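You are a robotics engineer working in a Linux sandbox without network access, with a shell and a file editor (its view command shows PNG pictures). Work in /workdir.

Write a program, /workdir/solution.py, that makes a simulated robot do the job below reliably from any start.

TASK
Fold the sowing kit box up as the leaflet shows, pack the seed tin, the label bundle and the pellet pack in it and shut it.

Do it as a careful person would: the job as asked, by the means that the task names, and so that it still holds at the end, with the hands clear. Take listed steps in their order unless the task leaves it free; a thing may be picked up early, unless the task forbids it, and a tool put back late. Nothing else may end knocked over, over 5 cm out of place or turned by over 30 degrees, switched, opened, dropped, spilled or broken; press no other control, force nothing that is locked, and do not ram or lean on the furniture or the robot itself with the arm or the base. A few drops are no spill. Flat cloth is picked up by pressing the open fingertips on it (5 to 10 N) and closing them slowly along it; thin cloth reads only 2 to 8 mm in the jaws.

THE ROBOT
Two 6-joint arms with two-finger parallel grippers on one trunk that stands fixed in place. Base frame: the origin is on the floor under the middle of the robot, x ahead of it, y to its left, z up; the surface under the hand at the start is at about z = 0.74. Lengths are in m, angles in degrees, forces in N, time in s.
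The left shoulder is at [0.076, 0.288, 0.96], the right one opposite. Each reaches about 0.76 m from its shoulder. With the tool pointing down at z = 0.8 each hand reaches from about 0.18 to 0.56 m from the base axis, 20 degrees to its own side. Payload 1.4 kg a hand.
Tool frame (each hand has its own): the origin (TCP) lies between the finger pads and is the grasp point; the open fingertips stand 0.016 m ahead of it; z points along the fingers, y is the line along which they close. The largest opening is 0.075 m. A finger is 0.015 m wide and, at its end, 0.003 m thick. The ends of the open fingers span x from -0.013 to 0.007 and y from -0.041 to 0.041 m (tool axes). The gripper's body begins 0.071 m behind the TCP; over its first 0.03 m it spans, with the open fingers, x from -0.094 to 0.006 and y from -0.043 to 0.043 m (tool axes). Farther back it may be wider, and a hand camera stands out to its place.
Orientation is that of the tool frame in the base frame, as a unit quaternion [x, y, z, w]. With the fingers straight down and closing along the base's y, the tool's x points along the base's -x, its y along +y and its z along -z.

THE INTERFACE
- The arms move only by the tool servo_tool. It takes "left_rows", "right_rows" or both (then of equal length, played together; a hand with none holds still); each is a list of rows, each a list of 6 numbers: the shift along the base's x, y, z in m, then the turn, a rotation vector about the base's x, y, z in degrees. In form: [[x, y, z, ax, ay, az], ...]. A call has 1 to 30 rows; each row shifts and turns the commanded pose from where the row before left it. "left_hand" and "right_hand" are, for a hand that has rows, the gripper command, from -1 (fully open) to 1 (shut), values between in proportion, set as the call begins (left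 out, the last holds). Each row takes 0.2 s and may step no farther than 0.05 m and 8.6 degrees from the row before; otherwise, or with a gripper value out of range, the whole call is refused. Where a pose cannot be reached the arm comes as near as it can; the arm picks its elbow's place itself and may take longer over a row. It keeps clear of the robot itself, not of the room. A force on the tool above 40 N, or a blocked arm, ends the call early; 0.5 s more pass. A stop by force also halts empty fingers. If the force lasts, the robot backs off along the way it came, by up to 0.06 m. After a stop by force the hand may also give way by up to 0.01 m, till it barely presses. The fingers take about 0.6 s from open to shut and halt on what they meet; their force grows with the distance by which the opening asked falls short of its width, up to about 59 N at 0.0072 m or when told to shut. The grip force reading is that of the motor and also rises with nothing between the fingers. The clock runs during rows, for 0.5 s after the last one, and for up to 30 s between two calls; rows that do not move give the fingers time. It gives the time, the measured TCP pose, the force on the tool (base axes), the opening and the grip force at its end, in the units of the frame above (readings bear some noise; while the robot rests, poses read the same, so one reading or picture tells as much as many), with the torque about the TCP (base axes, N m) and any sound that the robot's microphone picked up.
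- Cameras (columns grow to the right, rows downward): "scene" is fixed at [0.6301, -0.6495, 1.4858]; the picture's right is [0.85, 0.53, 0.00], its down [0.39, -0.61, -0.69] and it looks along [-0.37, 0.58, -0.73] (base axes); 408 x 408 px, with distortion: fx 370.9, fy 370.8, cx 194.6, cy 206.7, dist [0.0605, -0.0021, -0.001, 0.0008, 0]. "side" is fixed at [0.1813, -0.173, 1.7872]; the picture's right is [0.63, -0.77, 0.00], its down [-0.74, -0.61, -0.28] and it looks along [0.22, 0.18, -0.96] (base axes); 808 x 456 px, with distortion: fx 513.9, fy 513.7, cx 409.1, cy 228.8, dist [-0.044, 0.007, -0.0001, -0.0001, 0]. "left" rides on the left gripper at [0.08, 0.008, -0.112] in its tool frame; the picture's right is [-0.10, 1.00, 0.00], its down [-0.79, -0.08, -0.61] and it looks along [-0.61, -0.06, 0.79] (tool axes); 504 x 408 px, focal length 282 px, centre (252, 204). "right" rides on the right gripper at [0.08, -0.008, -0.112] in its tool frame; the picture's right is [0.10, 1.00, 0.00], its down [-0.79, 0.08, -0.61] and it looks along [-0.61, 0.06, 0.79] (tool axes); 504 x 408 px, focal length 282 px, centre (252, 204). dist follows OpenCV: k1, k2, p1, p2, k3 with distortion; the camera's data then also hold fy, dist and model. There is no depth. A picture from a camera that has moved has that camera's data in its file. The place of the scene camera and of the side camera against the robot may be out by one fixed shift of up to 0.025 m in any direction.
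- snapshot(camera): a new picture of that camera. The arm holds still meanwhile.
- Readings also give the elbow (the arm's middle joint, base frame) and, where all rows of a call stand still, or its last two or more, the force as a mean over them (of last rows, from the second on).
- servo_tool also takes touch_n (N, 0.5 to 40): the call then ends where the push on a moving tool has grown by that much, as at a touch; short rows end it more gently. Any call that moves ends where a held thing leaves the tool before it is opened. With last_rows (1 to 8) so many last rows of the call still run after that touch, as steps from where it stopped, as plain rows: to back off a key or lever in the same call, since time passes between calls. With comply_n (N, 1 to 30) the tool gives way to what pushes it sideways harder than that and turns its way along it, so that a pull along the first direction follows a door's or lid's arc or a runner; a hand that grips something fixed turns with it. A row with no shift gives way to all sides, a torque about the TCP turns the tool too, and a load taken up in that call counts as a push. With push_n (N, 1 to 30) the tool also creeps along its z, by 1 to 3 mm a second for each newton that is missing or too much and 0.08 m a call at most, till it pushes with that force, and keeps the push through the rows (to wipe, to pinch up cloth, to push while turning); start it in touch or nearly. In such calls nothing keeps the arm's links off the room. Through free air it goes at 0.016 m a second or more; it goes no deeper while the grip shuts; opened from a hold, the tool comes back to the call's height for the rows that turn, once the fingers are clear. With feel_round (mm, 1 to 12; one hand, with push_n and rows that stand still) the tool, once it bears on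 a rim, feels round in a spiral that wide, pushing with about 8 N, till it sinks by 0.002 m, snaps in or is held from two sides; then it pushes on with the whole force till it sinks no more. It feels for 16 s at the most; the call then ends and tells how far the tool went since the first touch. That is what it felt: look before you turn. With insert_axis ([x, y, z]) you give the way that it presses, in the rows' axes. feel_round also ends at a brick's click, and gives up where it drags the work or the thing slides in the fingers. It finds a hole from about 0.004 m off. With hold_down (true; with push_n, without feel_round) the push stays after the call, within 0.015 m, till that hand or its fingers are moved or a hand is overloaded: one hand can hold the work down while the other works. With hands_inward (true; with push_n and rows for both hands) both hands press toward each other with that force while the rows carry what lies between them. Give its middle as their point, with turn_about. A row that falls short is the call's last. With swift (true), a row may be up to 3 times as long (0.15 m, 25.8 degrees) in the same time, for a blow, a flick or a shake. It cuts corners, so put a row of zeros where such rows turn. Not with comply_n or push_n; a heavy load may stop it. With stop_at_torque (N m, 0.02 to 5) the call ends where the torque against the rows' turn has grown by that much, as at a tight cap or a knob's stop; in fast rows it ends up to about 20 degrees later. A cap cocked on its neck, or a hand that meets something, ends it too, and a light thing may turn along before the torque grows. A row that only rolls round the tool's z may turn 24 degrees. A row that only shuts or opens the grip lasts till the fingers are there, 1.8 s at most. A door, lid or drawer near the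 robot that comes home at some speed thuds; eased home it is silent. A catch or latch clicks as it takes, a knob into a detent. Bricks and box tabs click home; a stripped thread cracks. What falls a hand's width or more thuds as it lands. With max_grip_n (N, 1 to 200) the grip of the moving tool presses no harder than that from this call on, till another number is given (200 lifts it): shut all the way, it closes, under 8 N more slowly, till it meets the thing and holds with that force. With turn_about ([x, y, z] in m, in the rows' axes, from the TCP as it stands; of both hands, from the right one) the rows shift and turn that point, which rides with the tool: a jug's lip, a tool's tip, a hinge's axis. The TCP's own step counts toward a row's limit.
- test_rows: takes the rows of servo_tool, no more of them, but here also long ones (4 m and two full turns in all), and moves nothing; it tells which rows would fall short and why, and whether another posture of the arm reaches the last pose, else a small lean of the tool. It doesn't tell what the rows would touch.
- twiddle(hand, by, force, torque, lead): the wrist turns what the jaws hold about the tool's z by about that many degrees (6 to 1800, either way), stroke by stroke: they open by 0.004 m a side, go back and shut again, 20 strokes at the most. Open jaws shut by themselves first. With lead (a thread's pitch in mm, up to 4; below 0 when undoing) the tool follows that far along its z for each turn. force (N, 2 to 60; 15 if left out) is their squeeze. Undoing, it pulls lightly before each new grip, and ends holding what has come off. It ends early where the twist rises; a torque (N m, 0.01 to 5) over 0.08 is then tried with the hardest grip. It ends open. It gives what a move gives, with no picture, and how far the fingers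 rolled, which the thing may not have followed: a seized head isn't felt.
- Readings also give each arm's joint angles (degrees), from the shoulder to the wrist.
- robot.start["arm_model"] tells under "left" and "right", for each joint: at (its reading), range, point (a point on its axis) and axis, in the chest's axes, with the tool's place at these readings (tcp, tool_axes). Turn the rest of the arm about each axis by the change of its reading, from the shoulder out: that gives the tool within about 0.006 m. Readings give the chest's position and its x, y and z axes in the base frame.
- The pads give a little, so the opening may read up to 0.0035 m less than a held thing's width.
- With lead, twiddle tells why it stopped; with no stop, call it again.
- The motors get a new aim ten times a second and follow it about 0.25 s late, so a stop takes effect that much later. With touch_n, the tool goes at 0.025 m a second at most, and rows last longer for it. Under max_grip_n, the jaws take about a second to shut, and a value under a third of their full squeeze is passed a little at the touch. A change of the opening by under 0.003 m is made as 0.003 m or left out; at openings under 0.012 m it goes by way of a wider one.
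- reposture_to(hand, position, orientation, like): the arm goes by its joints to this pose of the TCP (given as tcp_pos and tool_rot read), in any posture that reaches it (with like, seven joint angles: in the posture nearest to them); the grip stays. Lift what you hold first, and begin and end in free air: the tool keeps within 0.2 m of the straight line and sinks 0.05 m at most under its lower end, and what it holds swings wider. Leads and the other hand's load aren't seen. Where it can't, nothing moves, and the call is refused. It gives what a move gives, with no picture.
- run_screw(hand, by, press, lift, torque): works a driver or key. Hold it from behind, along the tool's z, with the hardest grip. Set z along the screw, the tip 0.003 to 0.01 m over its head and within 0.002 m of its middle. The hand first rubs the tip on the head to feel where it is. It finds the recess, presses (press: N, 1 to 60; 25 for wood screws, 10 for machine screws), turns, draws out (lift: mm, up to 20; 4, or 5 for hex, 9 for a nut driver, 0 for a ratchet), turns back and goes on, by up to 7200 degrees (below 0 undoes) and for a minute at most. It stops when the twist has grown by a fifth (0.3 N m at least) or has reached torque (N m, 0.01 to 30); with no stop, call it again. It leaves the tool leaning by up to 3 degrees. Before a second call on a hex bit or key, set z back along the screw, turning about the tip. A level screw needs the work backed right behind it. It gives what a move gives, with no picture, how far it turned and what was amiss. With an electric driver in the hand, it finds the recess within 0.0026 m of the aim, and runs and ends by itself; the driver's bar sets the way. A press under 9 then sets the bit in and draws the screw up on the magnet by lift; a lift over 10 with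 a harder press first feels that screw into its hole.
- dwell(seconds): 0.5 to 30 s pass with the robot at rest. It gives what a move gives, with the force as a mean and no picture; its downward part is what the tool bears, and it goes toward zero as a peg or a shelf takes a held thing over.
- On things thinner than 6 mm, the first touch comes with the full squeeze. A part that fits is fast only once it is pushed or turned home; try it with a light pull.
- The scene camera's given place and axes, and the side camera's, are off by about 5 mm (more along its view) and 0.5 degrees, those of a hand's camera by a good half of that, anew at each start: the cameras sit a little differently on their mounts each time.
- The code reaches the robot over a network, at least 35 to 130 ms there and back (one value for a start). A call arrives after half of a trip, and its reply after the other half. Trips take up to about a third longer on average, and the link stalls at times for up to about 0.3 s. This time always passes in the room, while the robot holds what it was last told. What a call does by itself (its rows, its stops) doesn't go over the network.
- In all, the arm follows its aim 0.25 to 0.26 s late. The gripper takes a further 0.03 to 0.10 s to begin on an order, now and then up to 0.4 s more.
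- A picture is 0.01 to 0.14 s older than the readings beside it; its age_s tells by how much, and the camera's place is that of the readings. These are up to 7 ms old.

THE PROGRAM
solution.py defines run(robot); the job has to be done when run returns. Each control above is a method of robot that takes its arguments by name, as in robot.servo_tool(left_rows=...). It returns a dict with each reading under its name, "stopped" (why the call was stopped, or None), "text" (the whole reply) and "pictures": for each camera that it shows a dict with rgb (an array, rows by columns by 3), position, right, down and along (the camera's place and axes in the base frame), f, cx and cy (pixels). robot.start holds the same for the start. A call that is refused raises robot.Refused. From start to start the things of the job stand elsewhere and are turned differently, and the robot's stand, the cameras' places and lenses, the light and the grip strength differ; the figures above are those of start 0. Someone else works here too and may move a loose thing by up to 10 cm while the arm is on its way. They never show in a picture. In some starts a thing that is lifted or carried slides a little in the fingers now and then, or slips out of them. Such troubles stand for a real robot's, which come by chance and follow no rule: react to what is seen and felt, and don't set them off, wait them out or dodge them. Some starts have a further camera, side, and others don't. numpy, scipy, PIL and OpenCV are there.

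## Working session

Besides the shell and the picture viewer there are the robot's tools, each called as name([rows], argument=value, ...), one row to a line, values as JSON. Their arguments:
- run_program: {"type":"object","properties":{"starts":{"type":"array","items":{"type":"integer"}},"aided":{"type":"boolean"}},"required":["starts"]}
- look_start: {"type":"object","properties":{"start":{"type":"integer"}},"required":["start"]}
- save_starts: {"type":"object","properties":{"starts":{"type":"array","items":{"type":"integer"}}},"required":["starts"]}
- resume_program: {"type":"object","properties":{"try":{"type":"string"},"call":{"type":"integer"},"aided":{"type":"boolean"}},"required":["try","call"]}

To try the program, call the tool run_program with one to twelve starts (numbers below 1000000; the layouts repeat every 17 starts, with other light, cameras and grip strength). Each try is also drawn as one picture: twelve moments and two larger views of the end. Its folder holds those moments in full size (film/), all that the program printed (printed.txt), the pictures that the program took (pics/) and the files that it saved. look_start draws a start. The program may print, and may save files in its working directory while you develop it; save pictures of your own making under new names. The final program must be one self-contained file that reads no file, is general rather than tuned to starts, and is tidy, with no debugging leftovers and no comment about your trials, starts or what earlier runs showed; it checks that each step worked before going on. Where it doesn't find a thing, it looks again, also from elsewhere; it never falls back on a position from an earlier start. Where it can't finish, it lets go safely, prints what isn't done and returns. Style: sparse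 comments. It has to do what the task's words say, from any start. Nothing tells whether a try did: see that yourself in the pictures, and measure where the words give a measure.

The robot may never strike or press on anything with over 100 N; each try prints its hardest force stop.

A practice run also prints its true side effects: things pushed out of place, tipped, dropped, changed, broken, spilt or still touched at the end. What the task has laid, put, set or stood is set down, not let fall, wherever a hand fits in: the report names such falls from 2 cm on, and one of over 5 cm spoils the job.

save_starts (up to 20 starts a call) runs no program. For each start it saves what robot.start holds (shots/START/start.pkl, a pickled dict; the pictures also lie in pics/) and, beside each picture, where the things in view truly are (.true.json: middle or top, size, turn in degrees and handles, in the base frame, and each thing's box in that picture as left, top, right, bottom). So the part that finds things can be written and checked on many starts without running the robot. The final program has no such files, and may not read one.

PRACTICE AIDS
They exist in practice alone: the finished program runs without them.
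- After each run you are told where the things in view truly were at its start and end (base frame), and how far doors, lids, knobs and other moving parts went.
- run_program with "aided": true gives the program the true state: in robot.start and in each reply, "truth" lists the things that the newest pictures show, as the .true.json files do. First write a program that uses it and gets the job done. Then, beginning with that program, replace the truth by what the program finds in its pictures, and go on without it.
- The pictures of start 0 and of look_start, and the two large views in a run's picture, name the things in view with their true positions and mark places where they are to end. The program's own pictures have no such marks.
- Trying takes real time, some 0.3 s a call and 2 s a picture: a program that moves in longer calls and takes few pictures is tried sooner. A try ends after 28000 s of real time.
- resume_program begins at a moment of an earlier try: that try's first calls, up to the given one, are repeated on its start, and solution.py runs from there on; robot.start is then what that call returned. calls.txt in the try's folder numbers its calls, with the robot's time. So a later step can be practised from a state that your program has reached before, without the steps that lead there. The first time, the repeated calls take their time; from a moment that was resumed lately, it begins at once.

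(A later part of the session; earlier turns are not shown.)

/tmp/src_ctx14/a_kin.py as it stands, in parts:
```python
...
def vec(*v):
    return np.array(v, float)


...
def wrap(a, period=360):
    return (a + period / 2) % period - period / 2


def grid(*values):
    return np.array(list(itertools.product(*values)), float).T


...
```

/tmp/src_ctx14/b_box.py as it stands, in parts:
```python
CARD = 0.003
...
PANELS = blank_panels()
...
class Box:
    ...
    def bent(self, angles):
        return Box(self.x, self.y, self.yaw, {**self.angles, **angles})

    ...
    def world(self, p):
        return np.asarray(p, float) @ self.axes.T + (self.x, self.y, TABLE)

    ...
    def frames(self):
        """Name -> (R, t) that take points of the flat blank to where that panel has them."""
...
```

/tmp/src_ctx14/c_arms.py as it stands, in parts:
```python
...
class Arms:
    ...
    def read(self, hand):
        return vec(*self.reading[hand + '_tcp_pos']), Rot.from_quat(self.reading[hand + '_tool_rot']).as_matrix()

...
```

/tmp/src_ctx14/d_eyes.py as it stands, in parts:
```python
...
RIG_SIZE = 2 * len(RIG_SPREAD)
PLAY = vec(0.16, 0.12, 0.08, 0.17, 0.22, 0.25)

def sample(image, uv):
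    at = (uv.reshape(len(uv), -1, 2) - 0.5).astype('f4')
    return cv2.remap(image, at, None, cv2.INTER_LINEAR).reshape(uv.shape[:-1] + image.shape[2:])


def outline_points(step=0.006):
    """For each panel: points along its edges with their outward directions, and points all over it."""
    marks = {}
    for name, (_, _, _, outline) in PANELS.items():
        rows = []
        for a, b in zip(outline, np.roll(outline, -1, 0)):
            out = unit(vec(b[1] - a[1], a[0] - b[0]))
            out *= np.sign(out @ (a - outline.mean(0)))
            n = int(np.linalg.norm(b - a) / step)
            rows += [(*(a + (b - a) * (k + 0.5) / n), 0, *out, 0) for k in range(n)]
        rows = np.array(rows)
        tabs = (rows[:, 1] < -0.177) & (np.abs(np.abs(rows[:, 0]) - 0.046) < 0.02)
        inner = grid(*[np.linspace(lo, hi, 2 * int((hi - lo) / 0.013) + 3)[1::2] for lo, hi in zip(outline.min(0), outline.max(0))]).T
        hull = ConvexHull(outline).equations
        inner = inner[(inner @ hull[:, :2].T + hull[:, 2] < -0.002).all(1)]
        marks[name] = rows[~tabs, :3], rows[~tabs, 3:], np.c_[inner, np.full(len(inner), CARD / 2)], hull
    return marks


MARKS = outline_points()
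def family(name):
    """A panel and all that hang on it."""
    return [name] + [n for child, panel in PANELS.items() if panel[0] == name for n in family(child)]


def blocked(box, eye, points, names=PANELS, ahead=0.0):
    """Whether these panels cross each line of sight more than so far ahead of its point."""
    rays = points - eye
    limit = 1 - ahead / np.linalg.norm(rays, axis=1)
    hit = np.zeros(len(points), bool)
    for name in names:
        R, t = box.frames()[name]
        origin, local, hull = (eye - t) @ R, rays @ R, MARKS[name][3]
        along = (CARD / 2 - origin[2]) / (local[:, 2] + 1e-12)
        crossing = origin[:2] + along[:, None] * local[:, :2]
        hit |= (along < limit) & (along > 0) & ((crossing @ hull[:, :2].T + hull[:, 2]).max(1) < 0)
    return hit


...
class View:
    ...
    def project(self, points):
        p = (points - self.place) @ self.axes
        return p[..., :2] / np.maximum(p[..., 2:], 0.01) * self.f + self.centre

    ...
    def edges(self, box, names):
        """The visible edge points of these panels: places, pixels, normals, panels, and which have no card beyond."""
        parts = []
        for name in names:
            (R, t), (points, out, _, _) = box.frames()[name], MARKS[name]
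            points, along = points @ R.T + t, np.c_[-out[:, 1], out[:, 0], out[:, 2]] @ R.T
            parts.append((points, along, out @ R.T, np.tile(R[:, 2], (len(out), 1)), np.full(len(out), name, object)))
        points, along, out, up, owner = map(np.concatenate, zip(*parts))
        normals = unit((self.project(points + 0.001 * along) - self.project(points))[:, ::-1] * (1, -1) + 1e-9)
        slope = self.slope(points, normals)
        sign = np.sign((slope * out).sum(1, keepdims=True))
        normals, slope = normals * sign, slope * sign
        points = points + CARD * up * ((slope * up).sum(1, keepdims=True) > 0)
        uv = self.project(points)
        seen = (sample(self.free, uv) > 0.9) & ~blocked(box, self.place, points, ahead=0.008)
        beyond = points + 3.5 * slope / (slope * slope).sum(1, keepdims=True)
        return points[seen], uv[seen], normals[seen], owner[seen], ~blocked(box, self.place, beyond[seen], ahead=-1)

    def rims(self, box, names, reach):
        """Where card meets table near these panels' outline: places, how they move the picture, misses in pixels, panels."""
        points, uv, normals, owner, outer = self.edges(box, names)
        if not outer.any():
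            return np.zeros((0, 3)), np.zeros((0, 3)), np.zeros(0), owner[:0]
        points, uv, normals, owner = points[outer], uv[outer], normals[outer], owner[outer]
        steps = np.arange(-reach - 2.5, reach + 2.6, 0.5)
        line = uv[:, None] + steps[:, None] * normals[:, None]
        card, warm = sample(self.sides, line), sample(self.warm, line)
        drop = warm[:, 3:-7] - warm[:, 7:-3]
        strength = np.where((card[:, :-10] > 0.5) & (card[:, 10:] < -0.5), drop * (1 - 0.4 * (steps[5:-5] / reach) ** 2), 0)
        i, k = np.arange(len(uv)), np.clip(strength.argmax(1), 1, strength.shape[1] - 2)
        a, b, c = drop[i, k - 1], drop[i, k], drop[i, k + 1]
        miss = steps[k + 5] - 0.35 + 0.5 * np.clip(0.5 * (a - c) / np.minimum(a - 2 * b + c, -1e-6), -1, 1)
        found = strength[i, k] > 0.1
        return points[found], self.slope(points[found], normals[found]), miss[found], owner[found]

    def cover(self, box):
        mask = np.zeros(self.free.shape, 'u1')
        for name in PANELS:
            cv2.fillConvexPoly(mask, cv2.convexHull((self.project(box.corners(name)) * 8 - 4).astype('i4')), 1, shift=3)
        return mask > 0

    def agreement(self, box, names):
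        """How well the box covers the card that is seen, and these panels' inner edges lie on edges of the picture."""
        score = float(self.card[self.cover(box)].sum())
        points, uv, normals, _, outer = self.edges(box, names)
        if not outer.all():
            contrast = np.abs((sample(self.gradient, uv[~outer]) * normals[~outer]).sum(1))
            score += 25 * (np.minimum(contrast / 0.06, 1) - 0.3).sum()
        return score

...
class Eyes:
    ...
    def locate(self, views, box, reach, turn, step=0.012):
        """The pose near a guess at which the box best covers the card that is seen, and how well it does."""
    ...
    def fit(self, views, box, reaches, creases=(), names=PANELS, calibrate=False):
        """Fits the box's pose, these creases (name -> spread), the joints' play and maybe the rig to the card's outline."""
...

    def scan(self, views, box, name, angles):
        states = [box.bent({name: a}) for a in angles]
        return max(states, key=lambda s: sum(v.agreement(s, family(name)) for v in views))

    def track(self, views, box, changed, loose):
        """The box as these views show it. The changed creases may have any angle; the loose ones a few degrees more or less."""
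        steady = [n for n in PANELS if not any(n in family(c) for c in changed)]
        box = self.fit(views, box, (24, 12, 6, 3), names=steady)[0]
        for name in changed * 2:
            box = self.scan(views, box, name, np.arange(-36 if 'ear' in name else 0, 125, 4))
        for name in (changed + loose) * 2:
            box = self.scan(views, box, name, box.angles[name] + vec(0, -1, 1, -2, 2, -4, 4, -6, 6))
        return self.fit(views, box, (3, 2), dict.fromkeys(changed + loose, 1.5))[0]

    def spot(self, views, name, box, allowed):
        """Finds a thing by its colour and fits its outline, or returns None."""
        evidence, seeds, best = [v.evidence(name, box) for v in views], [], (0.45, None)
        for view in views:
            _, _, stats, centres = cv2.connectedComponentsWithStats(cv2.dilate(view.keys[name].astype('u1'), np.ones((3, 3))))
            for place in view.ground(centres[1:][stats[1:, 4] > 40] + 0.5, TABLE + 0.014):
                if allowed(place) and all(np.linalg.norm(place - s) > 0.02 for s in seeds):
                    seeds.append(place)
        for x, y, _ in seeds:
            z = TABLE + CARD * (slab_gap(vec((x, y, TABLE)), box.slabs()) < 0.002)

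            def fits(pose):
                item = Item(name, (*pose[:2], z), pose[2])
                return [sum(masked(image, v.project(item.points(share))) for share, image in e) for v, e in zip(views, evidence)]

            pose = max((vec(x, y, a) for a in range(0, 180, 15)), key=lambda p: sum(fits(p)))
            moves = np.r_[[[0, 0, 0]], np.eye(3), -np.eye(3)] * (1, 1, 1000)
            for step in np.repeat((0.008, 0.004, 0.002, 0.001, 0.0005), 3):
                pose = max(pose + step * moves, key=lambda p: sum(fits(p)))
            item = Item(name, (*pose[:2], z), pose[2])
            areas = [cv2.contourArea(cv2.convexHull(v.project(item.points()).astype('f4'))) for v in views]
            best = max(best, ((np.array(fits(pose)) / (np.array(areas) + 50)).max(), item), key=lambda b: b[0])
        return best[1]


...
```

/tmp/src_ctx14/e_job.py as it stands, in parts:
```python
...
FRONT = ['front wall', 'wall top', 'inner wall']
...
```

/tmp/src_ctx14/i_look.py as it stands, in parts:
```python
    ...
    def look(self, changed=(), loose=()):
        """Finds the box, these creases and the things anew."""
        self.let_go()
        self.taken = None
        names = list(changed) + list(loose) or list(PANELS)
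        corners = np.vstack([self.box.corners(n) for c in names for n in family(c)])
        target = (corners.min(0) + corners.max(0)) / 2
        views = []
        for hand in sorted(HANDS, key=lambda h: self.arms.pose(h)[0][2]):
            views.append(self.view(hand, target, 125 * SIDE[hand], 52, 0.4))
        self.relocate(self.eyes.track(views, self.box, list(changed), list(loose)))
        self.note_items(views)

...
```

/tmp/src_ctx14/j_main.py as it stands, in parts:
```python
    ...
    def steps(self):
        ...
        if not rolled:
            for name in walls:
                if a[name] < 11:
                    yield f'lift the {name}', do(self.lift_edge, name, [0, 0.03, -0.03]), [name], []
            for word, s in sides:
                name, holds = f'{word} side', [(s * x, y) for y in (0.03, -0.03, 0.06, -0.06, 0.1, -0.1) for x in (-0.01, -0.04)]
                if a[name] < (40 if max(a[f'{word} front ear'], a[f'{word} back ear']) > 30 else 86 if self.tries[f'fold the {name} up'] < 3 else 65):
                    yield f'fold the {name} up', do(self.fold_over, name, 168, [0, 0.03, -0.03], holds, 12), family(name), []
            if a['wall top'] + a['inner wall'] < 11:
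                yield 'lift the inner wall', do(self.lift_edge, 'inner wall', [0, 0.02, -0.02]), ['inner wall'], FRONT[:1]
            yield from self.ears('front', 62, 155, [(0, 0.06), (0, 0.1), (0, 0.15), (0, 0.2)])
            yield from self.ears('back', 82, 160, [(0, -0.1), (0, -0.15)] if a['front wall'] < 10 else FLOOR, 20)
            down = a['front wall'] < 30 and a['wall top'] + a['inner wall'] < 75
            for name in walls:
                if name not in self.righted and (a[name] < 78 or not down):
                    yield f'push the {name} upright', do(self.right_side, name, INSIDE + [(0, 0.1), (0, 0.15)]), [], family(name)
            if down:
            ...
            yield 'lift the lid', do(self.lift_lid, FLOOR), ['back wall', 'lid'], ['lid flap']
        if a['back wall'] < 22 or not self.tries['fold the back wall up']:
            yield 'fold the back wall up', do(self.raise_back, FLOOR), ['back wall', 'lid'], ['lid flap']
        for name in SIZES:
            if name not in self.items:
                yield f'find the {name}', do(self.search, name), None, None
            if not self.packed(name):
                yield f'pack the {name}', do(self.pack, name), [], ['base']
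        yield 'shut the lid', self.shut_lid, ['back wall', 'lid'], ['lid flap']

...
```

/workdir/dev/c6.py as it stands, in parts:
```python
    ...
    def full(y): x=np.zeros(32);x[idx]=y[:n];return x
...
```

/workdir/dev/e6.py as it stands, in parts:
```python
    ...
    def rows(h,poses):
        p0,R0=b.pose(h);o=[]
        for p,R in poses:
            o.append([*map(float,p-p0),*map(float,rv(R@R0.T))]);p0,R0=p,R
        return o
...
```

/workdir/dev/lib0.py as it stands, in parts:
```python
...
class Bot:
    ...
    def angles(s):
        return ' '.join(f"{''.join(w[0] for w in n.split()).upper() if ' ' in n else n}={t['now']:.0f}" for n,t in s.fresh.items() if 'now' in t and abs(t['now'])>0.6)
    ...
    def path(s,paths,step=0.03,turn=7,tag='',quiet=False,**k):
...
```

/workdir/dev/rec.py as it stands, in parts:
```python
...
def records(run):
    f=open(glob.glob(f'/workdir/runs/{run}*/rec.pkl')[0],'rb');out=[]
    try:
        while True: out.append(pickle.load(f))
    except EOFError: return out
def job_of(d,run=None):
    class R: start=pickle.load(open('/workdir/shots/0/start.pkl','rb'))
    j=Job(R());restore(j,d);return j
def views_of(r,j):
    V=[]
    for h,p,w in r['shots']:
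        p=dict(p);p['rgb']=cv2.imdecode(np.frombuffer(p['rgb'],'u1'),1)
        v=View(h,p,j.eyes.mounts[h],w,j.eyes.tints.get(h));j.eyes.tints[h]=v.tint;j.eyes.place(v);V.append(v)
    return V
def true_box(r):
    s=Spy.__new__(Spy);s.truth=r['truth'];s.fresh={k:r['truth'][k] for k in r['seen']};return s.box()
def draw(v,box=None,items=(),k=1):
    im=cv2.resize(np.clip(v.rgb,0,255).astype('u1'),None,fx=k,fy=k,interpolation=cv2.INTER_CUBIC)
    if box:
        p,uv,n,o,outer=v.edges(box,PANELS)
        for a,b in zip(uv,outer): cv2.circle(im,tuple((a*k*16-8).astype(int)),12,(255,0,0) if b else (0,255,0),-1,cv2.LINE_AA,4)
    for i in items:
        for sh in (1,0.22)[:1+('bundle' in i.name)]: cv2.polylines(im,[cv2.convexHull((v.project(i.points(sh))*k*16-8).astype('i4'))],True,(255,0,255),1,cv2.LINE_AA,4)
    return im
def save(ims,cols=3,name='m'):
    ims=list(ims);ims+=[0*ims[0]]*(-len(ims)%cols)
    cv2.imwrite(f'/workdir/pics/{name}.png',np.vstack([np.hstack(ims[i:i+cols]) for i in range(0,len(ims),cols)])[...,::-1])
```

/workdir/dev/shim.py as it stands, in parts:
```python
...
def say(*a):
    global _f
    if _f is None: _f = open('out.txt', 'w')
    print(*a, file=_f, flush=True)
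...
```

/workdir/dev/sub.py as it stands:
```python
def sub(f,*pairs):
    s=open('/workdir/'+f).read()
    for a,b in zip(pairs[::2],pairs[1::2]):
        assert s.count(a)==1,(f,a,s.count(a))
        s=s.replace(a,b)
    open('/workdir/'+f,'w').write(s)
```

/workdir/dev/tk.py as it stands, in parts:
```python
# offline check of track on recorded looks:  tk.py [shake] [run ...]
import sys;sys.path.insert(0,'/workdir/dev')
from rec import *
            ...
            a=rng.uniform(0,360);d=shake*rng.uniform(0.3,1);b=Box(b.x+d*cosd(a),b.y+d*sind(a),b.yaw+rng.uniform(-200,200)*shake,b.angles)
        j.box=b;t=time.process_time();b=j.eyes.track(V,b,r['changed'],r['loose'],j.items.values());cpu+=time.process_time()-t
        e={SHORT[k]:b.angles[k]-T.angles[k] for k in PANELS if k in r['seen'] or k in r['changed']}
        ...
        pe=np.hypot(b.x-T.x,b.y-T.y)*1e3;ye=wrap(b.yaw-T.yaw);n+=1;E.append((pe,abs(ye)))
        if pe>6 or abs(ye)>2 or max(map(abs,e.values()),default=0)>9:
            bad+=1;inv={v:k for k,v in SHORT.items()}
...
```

```bash
cd /workdir; python - <<'E'
import sys;sys.path.insert(0,'/workdir/dev')
from sub import sub
sub('src/d_eyes.py','def track(self, views, box, changed, loose):','def track(self, views, box, changed, loose, items):')
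sub('src/i_look.py','list(changed), list(loose)))','list(changed), list(loose), self.items.values()))')
E
export OMP_NUM_THREADS=1 OPENBLAS_NUM_THREADS=1; (python dev/tk.py 0 > /tmp/a.txt &  python dev/tk.py 0.1 > /tmp/b.txt; wait); cat /tmp/a.txt; tail -1 /tmp/b.txt
```

```text
077_start0 780 fold the back wall up pose 4 -0.0 L=33(-8) LF=61(+9)
077_start0 912 shut the lid pose 6 -0.3 BW=50(-9) L=43(+8) LF=66(+13)
077_start0 949 shut the lid pose 3 -0.1 LF=85(+13)
077_start16 255 fold the right side up pose 3 0.1 RFE=-44(+95)
077_start16 488 fold the front wall up pose 0 0.1 FW=44(-7) IW=21(+13)
077_start7 225 fold the left side up pose 1 0.1 LFE=-45(+93)
077_start8 268 fold the left side up pose 1 0.4 LFE=-45(+140)
077_start8 494 fold the front wall up pose 1 0.0 IW=20(+11) LS=88(-6)
077_start8 773 lift the lid pose 1 0.2 LF=62(-9)
079_start10 182 fold the left side up pose 1 0.3 LFE=-44(+138)
080_start7 809 lift the lid pose 2 0.4 BW=5(+9) L=17(-14) LF=56(+7)
080_start7 839 fold the back wall up pose 2 0.2 BW=10(+30) L=59(-38) LF=45(+23) LBE=84(-9)
080_start7 976 shut the lid pose 34 -1.1 BW=20(+9) LF=45(+29) LLW=101(-9) RLW=103(-11)
080_start7 991 slide the box within r pose 11 -0.3 
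080_start7 1027 shut the lid pose 32 -1.2 BW=34(-19) L=65(+26) LF=45(+39) LLW=101(-9) RLW=103(-11)
080_start7 1089 shut the lid pose 6 -0.2 BW=48(+15) L=68(-15) LF=47(+25) LBE=125(-41) LLW=101(-9) RLW=103(-11)
bad 16 of 161 cpu 0.37 median/90% [[1.8, 0.1], [3.4, 0.4]]
bad 83 of 161 cpu 0.36 median/90% [[3.4, 0.3], [80.5, 11.8]]
```

```bash
cd /workdir; cat > /tmp/v.py <<'E'
import sys;sys.path.insert(0,'/workdir/dev')
from rec import *
ims=[]
for run,n,name in (('077_start8',268,'left front ear'),('077_start16',255,'right front ear'),('080_start7',1027,'lid')):
    r=next(r for r in records(run) if r['n']==n and r['kind']=='look');j=job_of(r['before']);V=views_of(r,j);T=true_box(r)
    T=j.eyes.fit(V,T,(6,3))[0]
    for v in V:
        print(run,[round(v.agreement(T.bent({name:a}),family(name))-v.agreement(T,family(name))) for a in range(-60,150,15)])
        ims.append(draw(v,T))
save(ims,2)
E
python /tmp/v.py
```

```text
077_start8 [-85, 0, -147, -170, -179, -132, -110, -169, -221, -242, -168, -245, -303, -243]
077_start8 [-539, 0, -272, -233, -164, -216, -232, -232, -242, -286, -237, -144, -203, -204]
077_start16 [-206, -4, -136, -265, -309, -223, -260, -165, -208, -168, -173, -258, -262, -328]
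077_start16 [-439, 10, -313, -266, -144, -169, -154, -124, -130, -162, -188, -132, -214, -142]
080_start7 [-5359, -3974, -4804, -5634, -6487, -6536, -5932, -4434, -1678, -3311, -7761, -9495, -9522, -8958]
080_start7 [-27699, -30445, -31105, -27993, -21255, -13611, -5020, -4100, -1445, -1490, -2330, -2371, -3732, -3978]
```

View /workdir/pics/m.png

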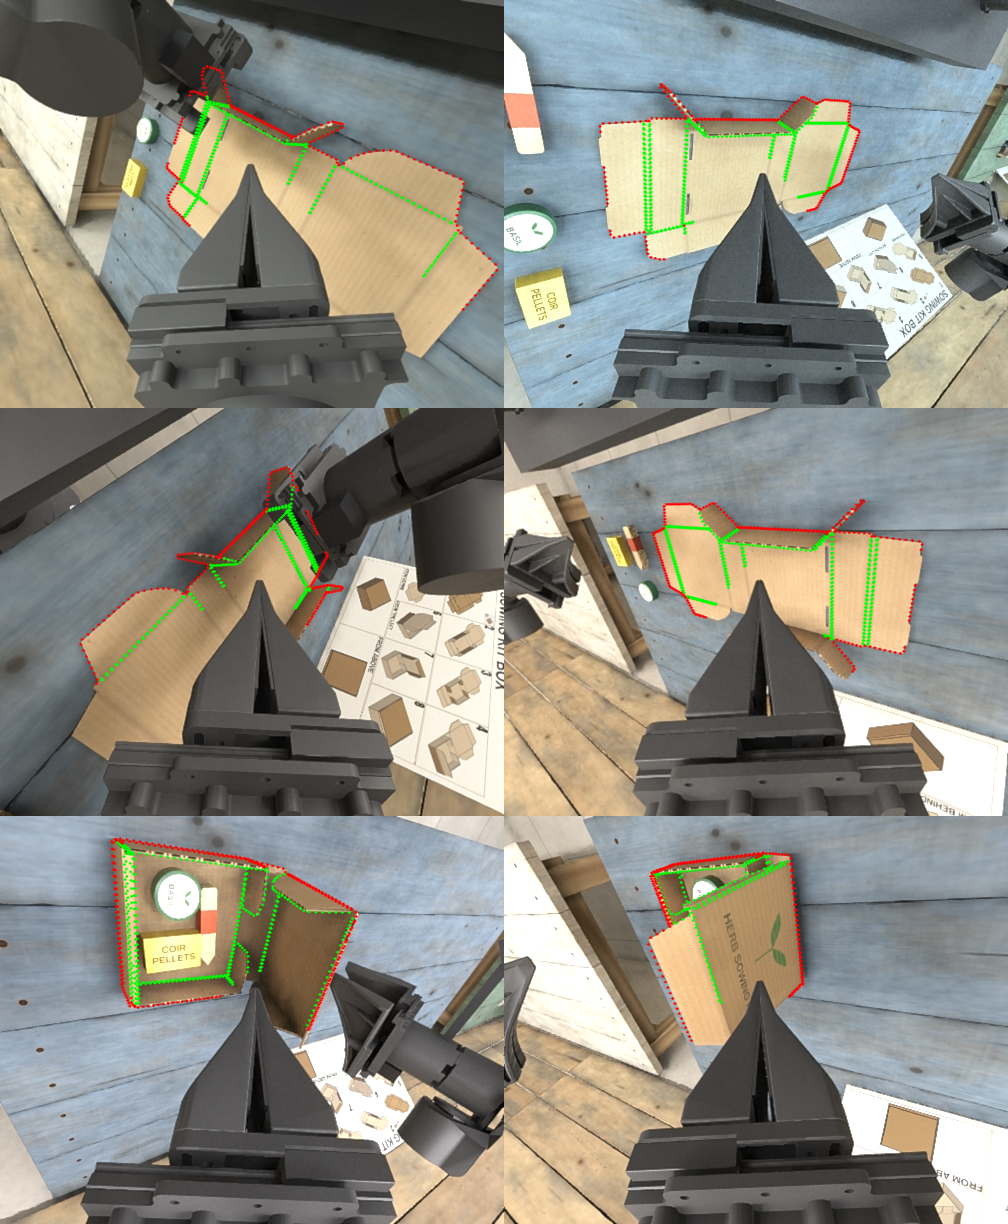

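```bash
cd /workdir; python - <<'E'
import re
s=open('src/d_eyes.py').read()
a=s.index('    def scan(self, views, box, name, angles):');b=s.index('    def spot(self')
s=s[:a]+'''    def scan(self, views, box, names, angles, gain=0):
        """The best of these angles for these creases, if it is better by so much than what the box has."""
        states = [box] + [box.bent(dict(zip(names, a))) for a in np.reshape(angles, (-1, len(names)))]
        scores = vec(*[sum(v.agreement(s, family(names[0])) for v in views) for s in states])
        return states[np.argmax(scores)] if scores.max() > scores[0] + gain else box

    def trace(self, views, box, changed, loose):
        """Fits the box from a pose near the true one. The changed creases may have any angle, the loose ones a little more or less."""
        steady = [n for n in PANELS if not any(n in family(c) for c in changed)]
        box = self.fit(views, box, (24, 12, 6, 3), names=steady)[0]
        for pair in (('back wall', 'lid'), ('front wall', 'inner wall')):
            if set(pair) <= set(changed):
                box = self.scan(views, box, pair, grid(range(0, 97, 8), range(0, 113, 8)).T)
        for name in changed * 2:
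            box = self.scan(views, box, [name], swing(name))
        nudges = vec(-1, 1, -2, 2, -4, 4, -6, 6, -9, 9)
        pairs = [(a, b) for a in changed + loose for b in changed + loose if b in family(a)[1:] and 'ear' not in b]
        for names in (pairs + [[name] for name in changed + loose]) * 3:
            box = self.scan(views, box, names, vec(*[box.angles[n] for n in names]) + np.outer(nudges, (1, -1)[:len(names)]))
        return self.fit(views, box, (3, 2), dict.fromkeys(changed + loose, 1.5))[0]

    def track(self, views, box, changed, loose):
        """The box as these views show it, even if it has been moved or other creases have been bent."""

        def score(state):
            return sum(v.agreement(state, PANELS) for v in views)

        best = self.trace(views, box, changed, loose)
        for guess in (box, best):
            found = self.locate(views, guess, 0.108, 30)[0]
            if np.hypot(found.x - best.x, found.y - best.y) > 0.014 or abs(wrap(found.yaw - best.yaw)) > 7:
                best = max(best, self.trace(views, found, changed, loose), key=score)
        for name in PANELS:
            if name not in changed + ['base', 'wall top']:
                bent = self.scan(views, best, [name], swing(name), SURPRISE)
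                if bent is not best:
                    say('   surprise', name, round(best.angles[name]), round(bent.angles[name]), round(score(bent) - score(best)))
                    best = self.trace(views, bent, changed, loose + [name])
        return best

'''+s[b:]
s=s.replace('''def blocked(box''','''def swing(name):
    return np.arange(-60 if 'ear' in name else 0, 125, 4)


def blocked(box''',1)
s=s.replace("PLAY = vec(0.16","SURPRISE = 200\nPLAY = vec(0.16")
open('src/d_eyes.py','w').write(s)
s=open('src/i_look.py').read().replace(', self.items.values()))','))');open('src/i_look.py','w').write(s)
s=open('dev/tk.py').read().replace(',j.items.values())',')').replace("j.box=b;","j.box=b;LOG.clear();").replace("        if pe>6 or","        if LOG: print('   ',run,r['n'],[(x,round(T.angles[' '.join(x.split()[1:-3])])) for x in LOG])\n        if pe>6 or");open('dev/tk.py','w').write(s)
E
export OMP_NUM_THREADS=1 OPENBLAS_NUM_THREADS=1; (python dev/tk.py 0 > /tmp/a.txt &  python dev/tk.py 0.1 > /tmp/b.txt; wait); cat /tmp/a.txt; grep -v '^   ' /tmp/b.txt | tail -30
```

```text
Still running in the background as job /tmp/bash_jobs.1000/933469466e04 (pid 12910).
```

```bash
cat /tmp/a.txt; echo; grep -v '^   ' /tmp/b.txt | tail -30
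```

```text
    077_start0 389 [('   surprise left side 83 88 390', 87)]
    077_start0 573 [('   surprise left front ear 90 96 260', 90), ('   surprise right front ear 90 96 381', 90)]
077_start0 573 slide the box within r pose 2 0.0 LFE=90(+9) RFE=90(+6)
    077_start0 596 [('   surprise right front ear 90 100 217', 90)]
    077_start0 645 [('   surprise front wall 90 88 387', 90), ('   surprise left lid wing 91 84 202', 91)]
    077_start0 677 [('   surprise front wall 90 92 420', 90), ('   surprise inner wall 101 20 46', 101)]
077_start0 677 lift the lid pose 2 0.3 IW=101(-82)
    077_start0 720 [('   surprise front wall 90 92 218', 90)]
    077_start0 747 [('   surprise front wall 90 92 205', 90), ('   surprise left front ear 90 96 231', 90), ('   surprise right front ear 90 96 240', 90)]
077_start0 747 fold the back wall up pose 4 -0.2 LFE=90(+7) RFE=90(+12)
    077_start0 780 [('   surprise front wall 90 92 234', 90), ('   surprise left front ear 90 96 239', 90)]
    077_start0 805 [('   surprise front wall 90 88 322', 90), ('   surprise left front ear 90 96 313', 90), ('   surprise right front ear 90 96 247', 90)]
    077_start0 830 [('   surprise left front ear 90 96 287', 90), ('   surprise right front ear 90 96 227', 90)]
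    077_start0 848 [('   surprise left front ear 90 96 289', 90)]
    077_start0 872 [('   surprise left front ear 90 96 270', 90), ('   surprise right front ear 90 120 170', 90)]
077_start0 872 pack the pellet pack pose 2 -0.1 LFE=90(+6) RFE=90(+30)
    077_start0 912 [('   surprise front wall 90 88 232', 90), ('   surprise left front ear 90 96 304', 90), ('   surprise left lid wing 92 88 392', 90), ('   surprise right lid wing 92 32 242', 93)]
077_start0 912 shut the lid pose 3 -0.2 LFE=90(+7) RLW=93(-61)
    077_start0 949 [('   surprise front wall 90 88 759', 90), ('   surprise inner wall 101 20 -1502', 101), ('   surprise left side 90 92 148', 90), ('   surprise right lid wing 92 48 350', 93)]
077_start0 949 shut the lid pose 3 -0.1 IW=101(-82) LF=85(+32) RLW=93(-44)
    077_start16 360 [('   surprise right side 95 92 323', 94)]
077_start16 488 fold the front wall up pose 1 0.1 FW=44(-8) IW=21(+15)
    077_start16 524 [('   surprise right side 86 92 901', 92)]
    077_start16 587 [('   surprise left front ear 90 96 218', 90)]
    077_start16 727 [('   surprise inner wall 99 24 36', 99)]
077_start16 727 fold the right lid win pose 2 -0.1 IW=99(-78) RLW=103(-7)
077_start16 774 lift the lid pose 1 -0.5 BW=5(+9) L=16(-12)
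    077_start16 810 [('   surprise left front ear 90 100 201', 90), ('   surprise right side 90 88 278', 90), ('   surprise right front ear 90 104 200', 90)]
077_start16 810 fold the back wall up pose 3 0.3 LBE=84(-7) RFE=90(+14)
    077_start7 279 [('   surprise left side 97 96 397', 97)]
077_start7 279 lift the inner wall pose 1 0.2 FW=-1(+6) IW=19(-14)
077_start7 449 fold the front wall up pose 1 0.3 FW=47(+9) IW=21(-20)
    077_start7 471 [('   surprise left side 87 92 358', 92)]
    077_start7 561 [('   surprise inner wall 98 108 930', 98)]
077_start7 561 lift the left lid wing pose 2 0.5 IW=98(+10)
    077_start7 789 [('   surprise front wall 90 92 399', 90), ('   surprise inner wall 98 12 34', 98), ('   surprise left side 92 88 628', 89), ('   surprise left lid wing 101 96 328', 101)]
077_start7 789 lift the lid pose 4 0.0 IW=98(-88)
    077_start7 856 [('   surprise front wall 90 92 489', 90), ('   surprise left back ear 75 72 283', 75)]
    077_start7 893 [('   surprise front wall 90 92 552', 90), ('   surprise lid flap 62 52 399', 57), ('   surprise left back ear 75 72 280', 75), ('   surprise right front ear 90 100 243', 90)]
    077_start8 494 [('   surprise left side 82 84 296', 88)]
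077_start8 494 fold the front wall up pose 1 -0.1 FW=46(+10) IW=20(-23)
    077_start8 603 [('   surprise inner wall 99 108 1063', 99)]
    077_start8 682 [('   surprise inner wall 99 104 785', 99)]
    077_start8 773 [('   surprise front wall 90 92 188', 90), ('   surprise left side 92 88 772', 89), ('   surprise left back ear 79 76 321', 79), ('   surprise right front ear 90 96 213', 90)]
    077_start8 804 [('   surprise left front ear 90 96 224', 90), ('   surprise right front ear 90 96 327', 90)]
    077_start8 852 [('   surprise left front ear 90 96 253', 90), ('   surprise right front ear 90 96 350', 90)]
    077_start8 877 [('   surprise left front ear 90 96 236', 90), ('   surprise right front ear 90 96 279', 90)]
    077_start8 904 [('   surprise back wall 38 20 8326', 21), ('   surprise lid flap 62 60 208', 60), ('   surprise left back ear 84 80 235', 79), ('   surprise right front ear 90 100 262', 90)]
    078_start0 672 [('   surprise front wall 90 92 261', 90), ('   surprise inner wall 101 16 296', 101)]
078_start0 672 lift the lid pose 2 -0.2 IW=101(-82)
    078_start0 701 [('   surprise front wall 90 92 124', 90), ('   surprise inner wall 101 12 -40', 101)]
078_start0 701 fold the back wall up pose 3 -0.2 IW=101(-90)
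    080_start7 780 [('   surprise left front ear 90 96 244', 90), ('   surprise right front ear 90 96 298', 90)]
    080_start7 809 [('   surprise inner wall 99 20 -159', 99), ('   surprise left side 92 88 546', 89)]
080_start7 809 lift the lid pose 0 0.2 IW=99(-79)
    080_start7 839 [('   surprise left front ear 90 96 207', 90), ('   surprise left back ear 75 84 292', 84), ('   surprise right front ear 90 100 218', 90)]
080_start7 839 fold the back wall up pose 1 -0.2 LFE=90(+11)
    080_start7 858 [('   surprise left front ear 90 96 194', 90)]
    080_start7 886 [('   surprise left front ear 90 96 247', 90), ('   surprise right front ear 90 96 248', 90)]
    080_start7 912 [('   surprise left front ear 90 96 237', 90), ('   surprise right front ear 90 96 202', 90)]
    080_start7 937 [('   surprise left front ear 90 96 214', 90), ('   surprise right front ear 90 112 249', 90)]
080_start7 937 pack the pellet pack pose 2 -0.0 LFE=90(+7) RFE=90(+21)
    080_start7 976 [('   surprise lid flap 63 48 1325', 45), ('   surprise left front ear 90 96 265', 90), ('   surprise left lid wing 92 100 446', 101), ('   surprise right front ear 90 96 202', 90)]
080_start7 976 shut the lid pose 2 -0.0 LFE=90(+6) RLW=103(-11)
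    080_start7 991 [('   surprise front wall 90 88 518', 90), ('   surprise inner wall 99 80 317', 99), ('   surprise back wall 29 20 3345', 19), ('   surprise lid 62 60 908', 62)]
080_start7 991 slide the box within r pose 3 -0.5 FW=90(-7) IW=99(-19)
    080_start7 1027 [('   surprise left front ear 90 116 239', 90), ('   surprise left lid wing 92 100 506', 101), ('   surprise right front ear 90 108 156', 90)]
080_start7 1027 shut the lid pose 1 0.0 LFE=90(+27) RFE=90(+16) RLW=103(-11)
    080_start7 1043 [('   surprise front wall 90 88 447', 90), ('   surprise back wall 34 32 1370', 33), ('   surprise left front ear 90 96 273', 90)]
    080_start7 1089 [('   surprise front wall 90 88 441', 90), ('   surprise left back ear 84 124 338', 125)]
080_start7 1089 shut the lid pose 1 -0.0 BW=48(+7) L=68(-7) LF=47(+22) LLW=101(-9) RLW=103(-11)
bad 24 of 161 cpu 3.22 median/90% [[1.8, 0.2], [3.2, 0.4]]

077_start0 573 slide the box within r pose 2 0.0 LFE=90(+9) RFE=90(+6)
077_start0 677 lift the lid pose 3 0.2 IW=101(-83)
077_start0 747 fold the back wall up pose 4 -0.2 LFE=90(+7) RFE=90(+12)
077_start0 780 fold the back wall up pose 6 -0.3 BW=36(-7) L=33(+7) LFE=90(+9)
077_start0 872 pack the pellet pack pose 3 -0.1 LFE=90(+6) RFE=90(+30)
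077_start0 912 shut the lid pose 3 -0.2 LFE=90(+7) RLW=93(-61)
077_start0 949 shut the lid pose 3 -0.1 IW=101(-82) LF=85(+41) LLW=90(+16)
077_start10 168 fold the left side up pose 0 0.2 LFE=0(+16) LBE=0(+6)
077_start13 44 put the seed tin aside pose 3 -0.4 LS=0(+16)
077_start16 488 fold the front wall up pose 1 0.1 FW=44(-8) IW=21(+15)
077_start16 727 fold the right lid win pose 2 -0.1 IW=99(-78) RLW=103(-7)
077_start16 774 lift the lid pose 1 -0.4 BW=5(+9) L=16(-12)
077_start16 810 fold the back wall up pose 3 0.3 LBE=84(-7) RFE=90(+14)
077_start7 279 lift the inner wall pose 1 0.2 FW=-1(+6) IW=19(-14)
077_start7 449 fold the front wall up pose 1 0.3 FW=47(+9) IW=21(-20)
077_start7 561 lift the left lid wing pose 2 0.5 IW=98(+10)
077_start7 789 lift the lid pose 4 0.0 IW=98(-88)
077_start8 494 fold the front wall up pose 1 -0.1 FW=46(+11) IW=20(-25)
077_start8 586 roll the front wall ov pose 1 0.4 IW=99(-23)
077_start8 773 lift the lid pose 1 0.3 IW=99(-73)
077_start8 852 fold the back wall up pose 8 -0.2 LFE=90(+8)
078_start0 672 lift the lid pose 2 -0.2 IW=101(-82)
079_start10 128 lift the right side pose 9 -2.6 RS=1(+24)
080_start7 839 fold the back wall up pose 2 -0.2 LFE=90(+11)
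080_start7 937 pack the pellet pack pose 2 -0.1 LFE=90(+6) RFE=90(+21)
080_start7 976 shut the lid pose 2 -0.0 LFE=90(+6) RLW=103(-11)
080_start7 991 slide the box within r pose 3 -0.5 FW=90(-6) IW=99(-19)
080_start7 1027 shut the lid pose 1 0.1 LFE=90(+26) RFE=90(+16) RLW=103(-11)
```

```bash
cd /workdir; cat > /tmp/v.py <<'E'
import sys;sys.path.insert(0,'/workdir/dev')
from rec import *
ims=[]
for run,n in (('077_start8',494),('077_start16',774),('077_start7',279)):
    r=next(r for r in records(run) if r['n']==n and r['kind']=='look');j=job_of(r['before']);V=views_of(r,j);T=true_box(r)
    b=j.eyes.trace(V,j.box,r['changed'],r['loose']);T=b.bent(T.angles)
    for v in V:
        print(run,'cover',round(v.card[v.cover(b)].sum()-v.card[v.cover(T)].sum()),'all',round(v.agreement(b,family(r['changed'][0]))-v.agreement(T,family(r['changed'][0]))))
        im=draw(v,None,k=2);c=v.project(T.world(vec(0,-0.1 if n!=774 else 0.15,0.02)))*2
        for s,col in ((T,(0,255,0)),(b,(255,0,0))):
            for a in v.edges(s,family(r['changed'][0]))[1]: cv2.circle(im,tuple((a*32-8).astype(int)),14,col,-1,cv2.LINE_AA,4)
        x,y=np.clip(c-(250,200),0,(508,416)).astype(int);ims.append(im[y:y+400,x:x+500])
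save(ims,2)
E
python /tmp/v.py; tail -3 /tmp/b.txt
```

```text
077_start8 cover -4 all 148
077_start8 cover -178 all 251
077_start16 cover 22 all -115
077_start16 cover 119 all -12
077_start7 cover -2 all -19
077_start7 cover 33 all 143
    080_start7 1089 [('   surprise front wall 90 88 520', 90), ('   surprise inner wall 99 76 254', 99), ('   surprise left front ear 90 116 267', 90), ('   surprise left back ear 84 124 280', 125)]
080_start7 1089 shut the lid pose 2 -0.0 IW=99(-22) BW=48(+7) L=68(-7) LF=47(+22) LFE=90(+26) LLW=101(-9) RLW=103(-11)
bad 29 of 161 cpu 3.63 median/90% [[1.9, 0.2], [3.3, 0.4]]
```

View /workdir/pics/m.png

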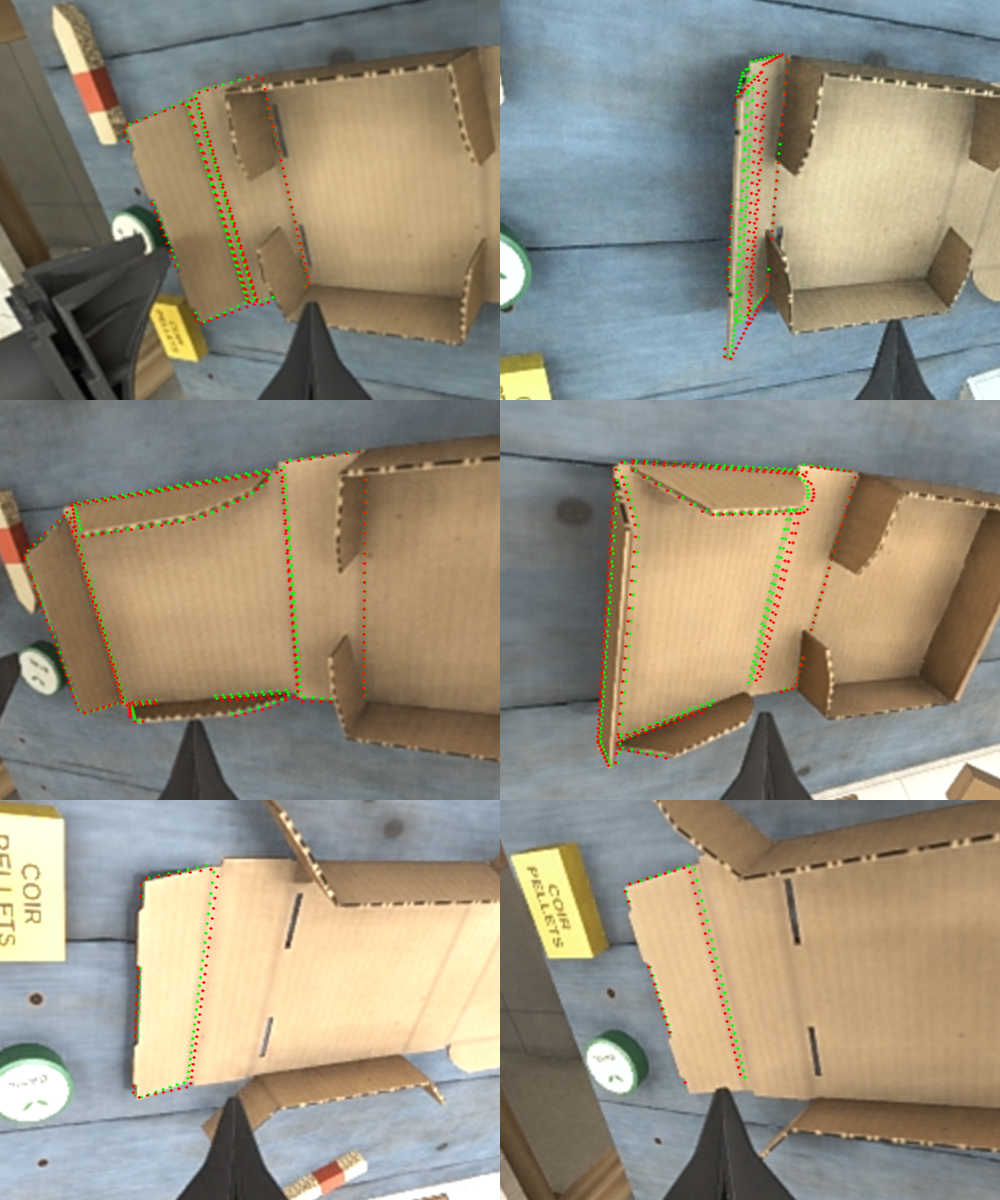

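```bash
cd /workdir; python - <<'E'
import sys;sys.path.insert(0,'/workdir/dev')
from sub import sub
sub('src/d_eyes.py',
'''        points, uv, normals, _, outer = self.edges(box, names)
        if not outer.all():
            contrast = np.abs((sample(self.gradient, uv[~outer]) * normals[~outer]).sum(1))
''','''        _, uv, normals, _, outer, cut = self.edges(box, names)
        inner = cut & ~outer
        if inner.any():
            contrast = np.abs((sample(self.gradient, uv[inner]) * normals[inner]).sum(1))
''',
'''        score = float(self.card[self.cover(box)].sum())
''','''        score = float(self.card[self.cover(box)].sum())
        if not names:
            return score
''',
'points, uv, normals, owner, outer = self.edges(box, names)','points, uv, normals, owner, outer, _ = self.edges(box, names)',
'''places, pixels, normals, panels, and which have no card beyond."""''','''places, pixels, normals, panels, which have no card beyond, which are cut."""''',
'''(R, t), (points, out, _, _) = box.frames()[name], MARKS[name]''','''(R, t), (points, out, _, _, cut) = box.frames()[name], MARKS[name]''',
'''np.full(len(out), name, object)))
        points, along, out, up, owner = map''','''np.full(len(out), name, object), cut))
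        points, along, out, up, owner, cut = map''',
'''~blocked(box, self.place, beyond[seen], ahead=-1)

    def rims''','''~blocked(box, self.place, beyond[seen], ahead=-1), cut[seen]

    def rims''',
'''        marks[name] = rows[~tabs, :3], rows[~tabs, 3:], np.c_[inner, np.full(len(inner), CARD / 2)], hull
''','''        creases = [panel[1:3] for child, panel in PANELS.items() if panel[0] and name in (child, panel[0])]
        cut = np.all([np.abs((rows[:, :3] - crease) @ out) > 0.001 for crease, out in creases], axis=0)
        marks[name] = rows[~tabs, :3], rows[~tabs, 3:], np.c_[inner, np.full(len(inner), CARD / 2)], hull, cut[~tabs]
''',
'''"""For each panel: points along its edges with their outward directions, and points all over it."""''','''"""For each panel: points along its edges, their outward directions, points all over it, its bounds, and which edges are cut."""''',
'''        """The best of these angles for these creases, if it is better by so much than what the box has."""''','''        """The best of these angles for these creases. With a gain, the outline alone must show it to be better by so much."""''',
'''sum(v.agreement(s, family(names[0])) for v in views) for s in states])''','''sum(v.agreement(s, [] if gain else family(names[0])) for v in views) for s in states])''',
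'SURPRISE = 200','SURPRISE = 400')
sub('dev/rec.py','p,uv,n,o,outer=v.edges','p,uv,n,o,outer,_=v.edges')
E
grep -n "MARKS\[" src/*.py | cut -c1-140
export OMP_NUM_THREADS=1 OPENBLAS_NUM_THREADS=1; (python dev/tk.py 0 077_start0 077_start10 077_start13 077_start16 078_start0 079_start10 > /tmp/a.txt &  python dev/tk.py 0 077_start7 077_start8 080_start7 > /tmp/b.txt; wait); cat /tmp/a.txt /tmp/b.txt
```

```text
src/d_eyes.py:56:        origin, local, hull = (eye - t) @ R, rays @ R, MARKS[name][3]
src/d_eyes.py:131:            (R, t), (points, out, _, _, cut) = box.frames()[name], MARKS[name]
src/d_eyes.py:268:        inner = np.vstack([MARKS[n][2][::2] @ R.T + t for n, (R, t) in box.frames().items()])
src/h_items.py:138:        card = np.vstack([MARKS[name][0][::3] for name in PANELS] + [MARKS[name][2] for name in PANELS])
077_start0 780 fold the back wall up pose 4 -0.0 BW=36(+6) L=33(-10) LF=61(+22)
077_start16 774 lift the lid pose 1 -0.4 BW=5(+7) L=16(-10)
079_start10 113 lift the left side pose 1 0.3 LS=16(-16)
bad 3 of 86 cpu 1.77 median/90% [[2.0, 0.1], [3.1, 0.4]]
077_start7 856 fold the back wall up pose 2 -1.1 BW=8(-9)
077_start8 494 fold the front wall up pose 1 0.0 IW=20(+10) LS=88(-6)
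077_start8 852 fold the back wall up pose 5 -0.1 LF=62(+14)
    077_start8 904 [('   surprise back wall 38 24 6231', 21)]
    080_start7 976 [('   surprise lid flap 88 56 1176', 45)]
080_start7 976 shut the lid pose 2 0.1 LF=45(+7) LLW=101(-9) RLW=103(-11)
    080_start7 991 [('   surprise back wall 29 20 1563', 19)]
080_start7 1027 shut the lid pose 3 -0.0 LF=45(+14) LLW=101(-9) RLW=103(-11)
080_start7 1089 shut the lid pose 7 0.1 BW=48(+40) L=68(-45) LF=47(+42) LBE=125(-41) LLW=101(-9) RLW=103(-11)
bad 6 of 75 cpu 1.89 median/90% [[1.6, 0.2], [3.2, 0.4]]
```

```bash
cd /workdir; cat > /tmp/v.py <<'E'
import sys;sys.path.insert(0,'/workdir/dev')
from rec import *
ims=[]
for run,n in (('079_start10',113),):
    r=next(r for r in records(run) if r['n']==n and r['kind']=='look');j=job_of(r['before']);V=views_of(r,j);T=true_box(r)
    b=j.eyes.trace(V,j.box,r['changed'],r['loose']);T=b.bent(T.angles);name='left side'
    for v in V:
        for names in ([],family(name)): print([round(v.agreement(T.bent({name:a}),names)-v.agreement(T,names)) for a in range(0,30,3)])
        im=draw(v,None,k=2);c=v.project(T.world(vec(-0.1,0,0.02)))*2
        for s,col in ((T,(0,255,0)),(b,(255,0,0))):
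            for a in v.edges(s,family(r['changed'][0]))[1]: cv2.circle(im,tuple((a*32-8).astype(int)),14,col,-1,cv2.LINE_AA,4)
        x,y=np.clip(c-(250,200),0,(508,416)).astype(int);ims.append(im[y:y+400,x:x+500])
save(ims,2)
E
python /tmp/v.py
```

```text
[35, 42, 55, 61, 69, 36, -154, -342, -582, -838]
[119, 125, 143, 135, 104, 44, -181, -340, -573, -799]
[256, 240, 215, 175, 121, 23, -134, -313, -493, -722]
[371, 349, 309, 245, 164, 30, -162, -361, -522, -782]
```

View /workdir/pics/m.png

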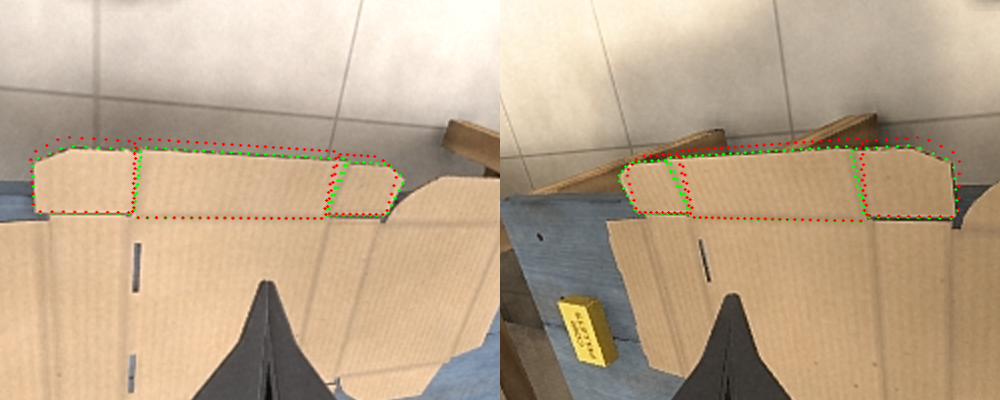

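```bash
cd /workdir; python - <<'E'
import sys;sys.path.insert(0,'/workdir/dev')
from sub import sub
sub('src/d_eyes.py',
'''        _, uv, normals, _, outer, cut = self.edges(box, names)
        inner = cut & ~outer
        if inner.any():
            contrast = np.abs((sample(self.gradient, uv[inner]) * normals[inner]).sum(1))
''','''        _, uv, normals, _, _, cut = self.edges(box, names)
        if cut.any():
            contrast = np.abs((sample(self.gradient, uv[cut]) * normals[cut]).sum(1))
''',
"float(self.card[self.cover(box)].sum())","float(self.sides[self.cover(box)].sum())",
"and these panels' inner edges lie","and these panels' cut edges lie",
'''        for pair in (('back wall', 'lid'), ('front wall', 'inner wall')):
            if set(pair) <= set(changed):
                box = self.scan(views, box, pair, grid(range(0, 97, 8), range(0, 113, 8)).T)
        for name in changed * 2:
            box = self.scan(views, box, [name], swing(name))
''','''        for _ in range(2):
            for pair in (('back wall', 'lid'), ('front wall', 'inner wall')):
                if set(pair) <= set(changed):
                    box = self.scan(views, box, pair, grid(range(0, 97, 8), range(0, 113, 8)).T)
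            for name in changed:
                box = self.scan(views, box, [name], swing(name))
''')
sub('src/j_main.py',"yield 'shut the lid', self.shut_lid, ['back wall', 'lid'], ['lid flap']","yield 'shut the lid', self.shut_lid, ['back wall', 'lid', 'lid flap'], []",
"if a['wall top'] + a['inner wall'] < 11:","if sum(a[name] for name in FRONT) < 11:")
sub('dev/tk.py',"j.box=b;LOG","r['changed']+=['lid flap']*('shut' in r['doing'] and 'lid flap' not in r['changed']);j.box=b;LOG")
E
export OMP_NUM_THREADS=1 OPENBLAS_NUM_THREADS=1; (python dev/tk.py 0 077_start0 077_start10 077_start13 077_start16 078_start0 079_start10 > /tmp/a.txt &  python dev/tk.py 0 077_start7 077_start8 080_start7 > /tmp/b.txt; wait); cat /tmp/a.txt /tmp/b.txt
```

```text
077_start0 473 roll the front wall ov pose 1 0.1 IW=101(+11)
077_start0 949 shut the lid pose 3 -0.2 LF=85(+31)
077_start16 774 lift the lid pose 0 -0.5 BW=5(+10) L=16(-14)
bad 3 of 86 cpu 2.3 median/90% [[1.9, 0.1], [3.2, 0.4]]
077_start7 856 fold the back wall up pose 2 -1.1 BW=8(-10)
077_start8 494 fold the front wall up pose 1 0.0 IW=20(+10) LS=88(-6)
    077_start8 904 [('   surprise back wall 38 20 7207', 21)]
080_start7 976 shut the lid pose 3 0.1 LF=45(+10) LLW=101(-9) RLW=103(-11)
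    080_start7 991 [('   surprise back wall 29 20 2655', 19)]
080_start7 1027 shut the lid pose 2 0.0 BW=34(+8) L=65(-7) LF=45(+27) LLW=101(-9) RLW=103(-11)
080_start7 1089 shut the lid pose 7 0.2 BW=48(+41) L=68(-46) LF=47(+43) LBE=125(-41) LLW=101(-9) RLW=103(-11)
bad 5 of 75 cpu 2.54 median/90% [[1.6, 0.1], [3.3, 0.4]]
```

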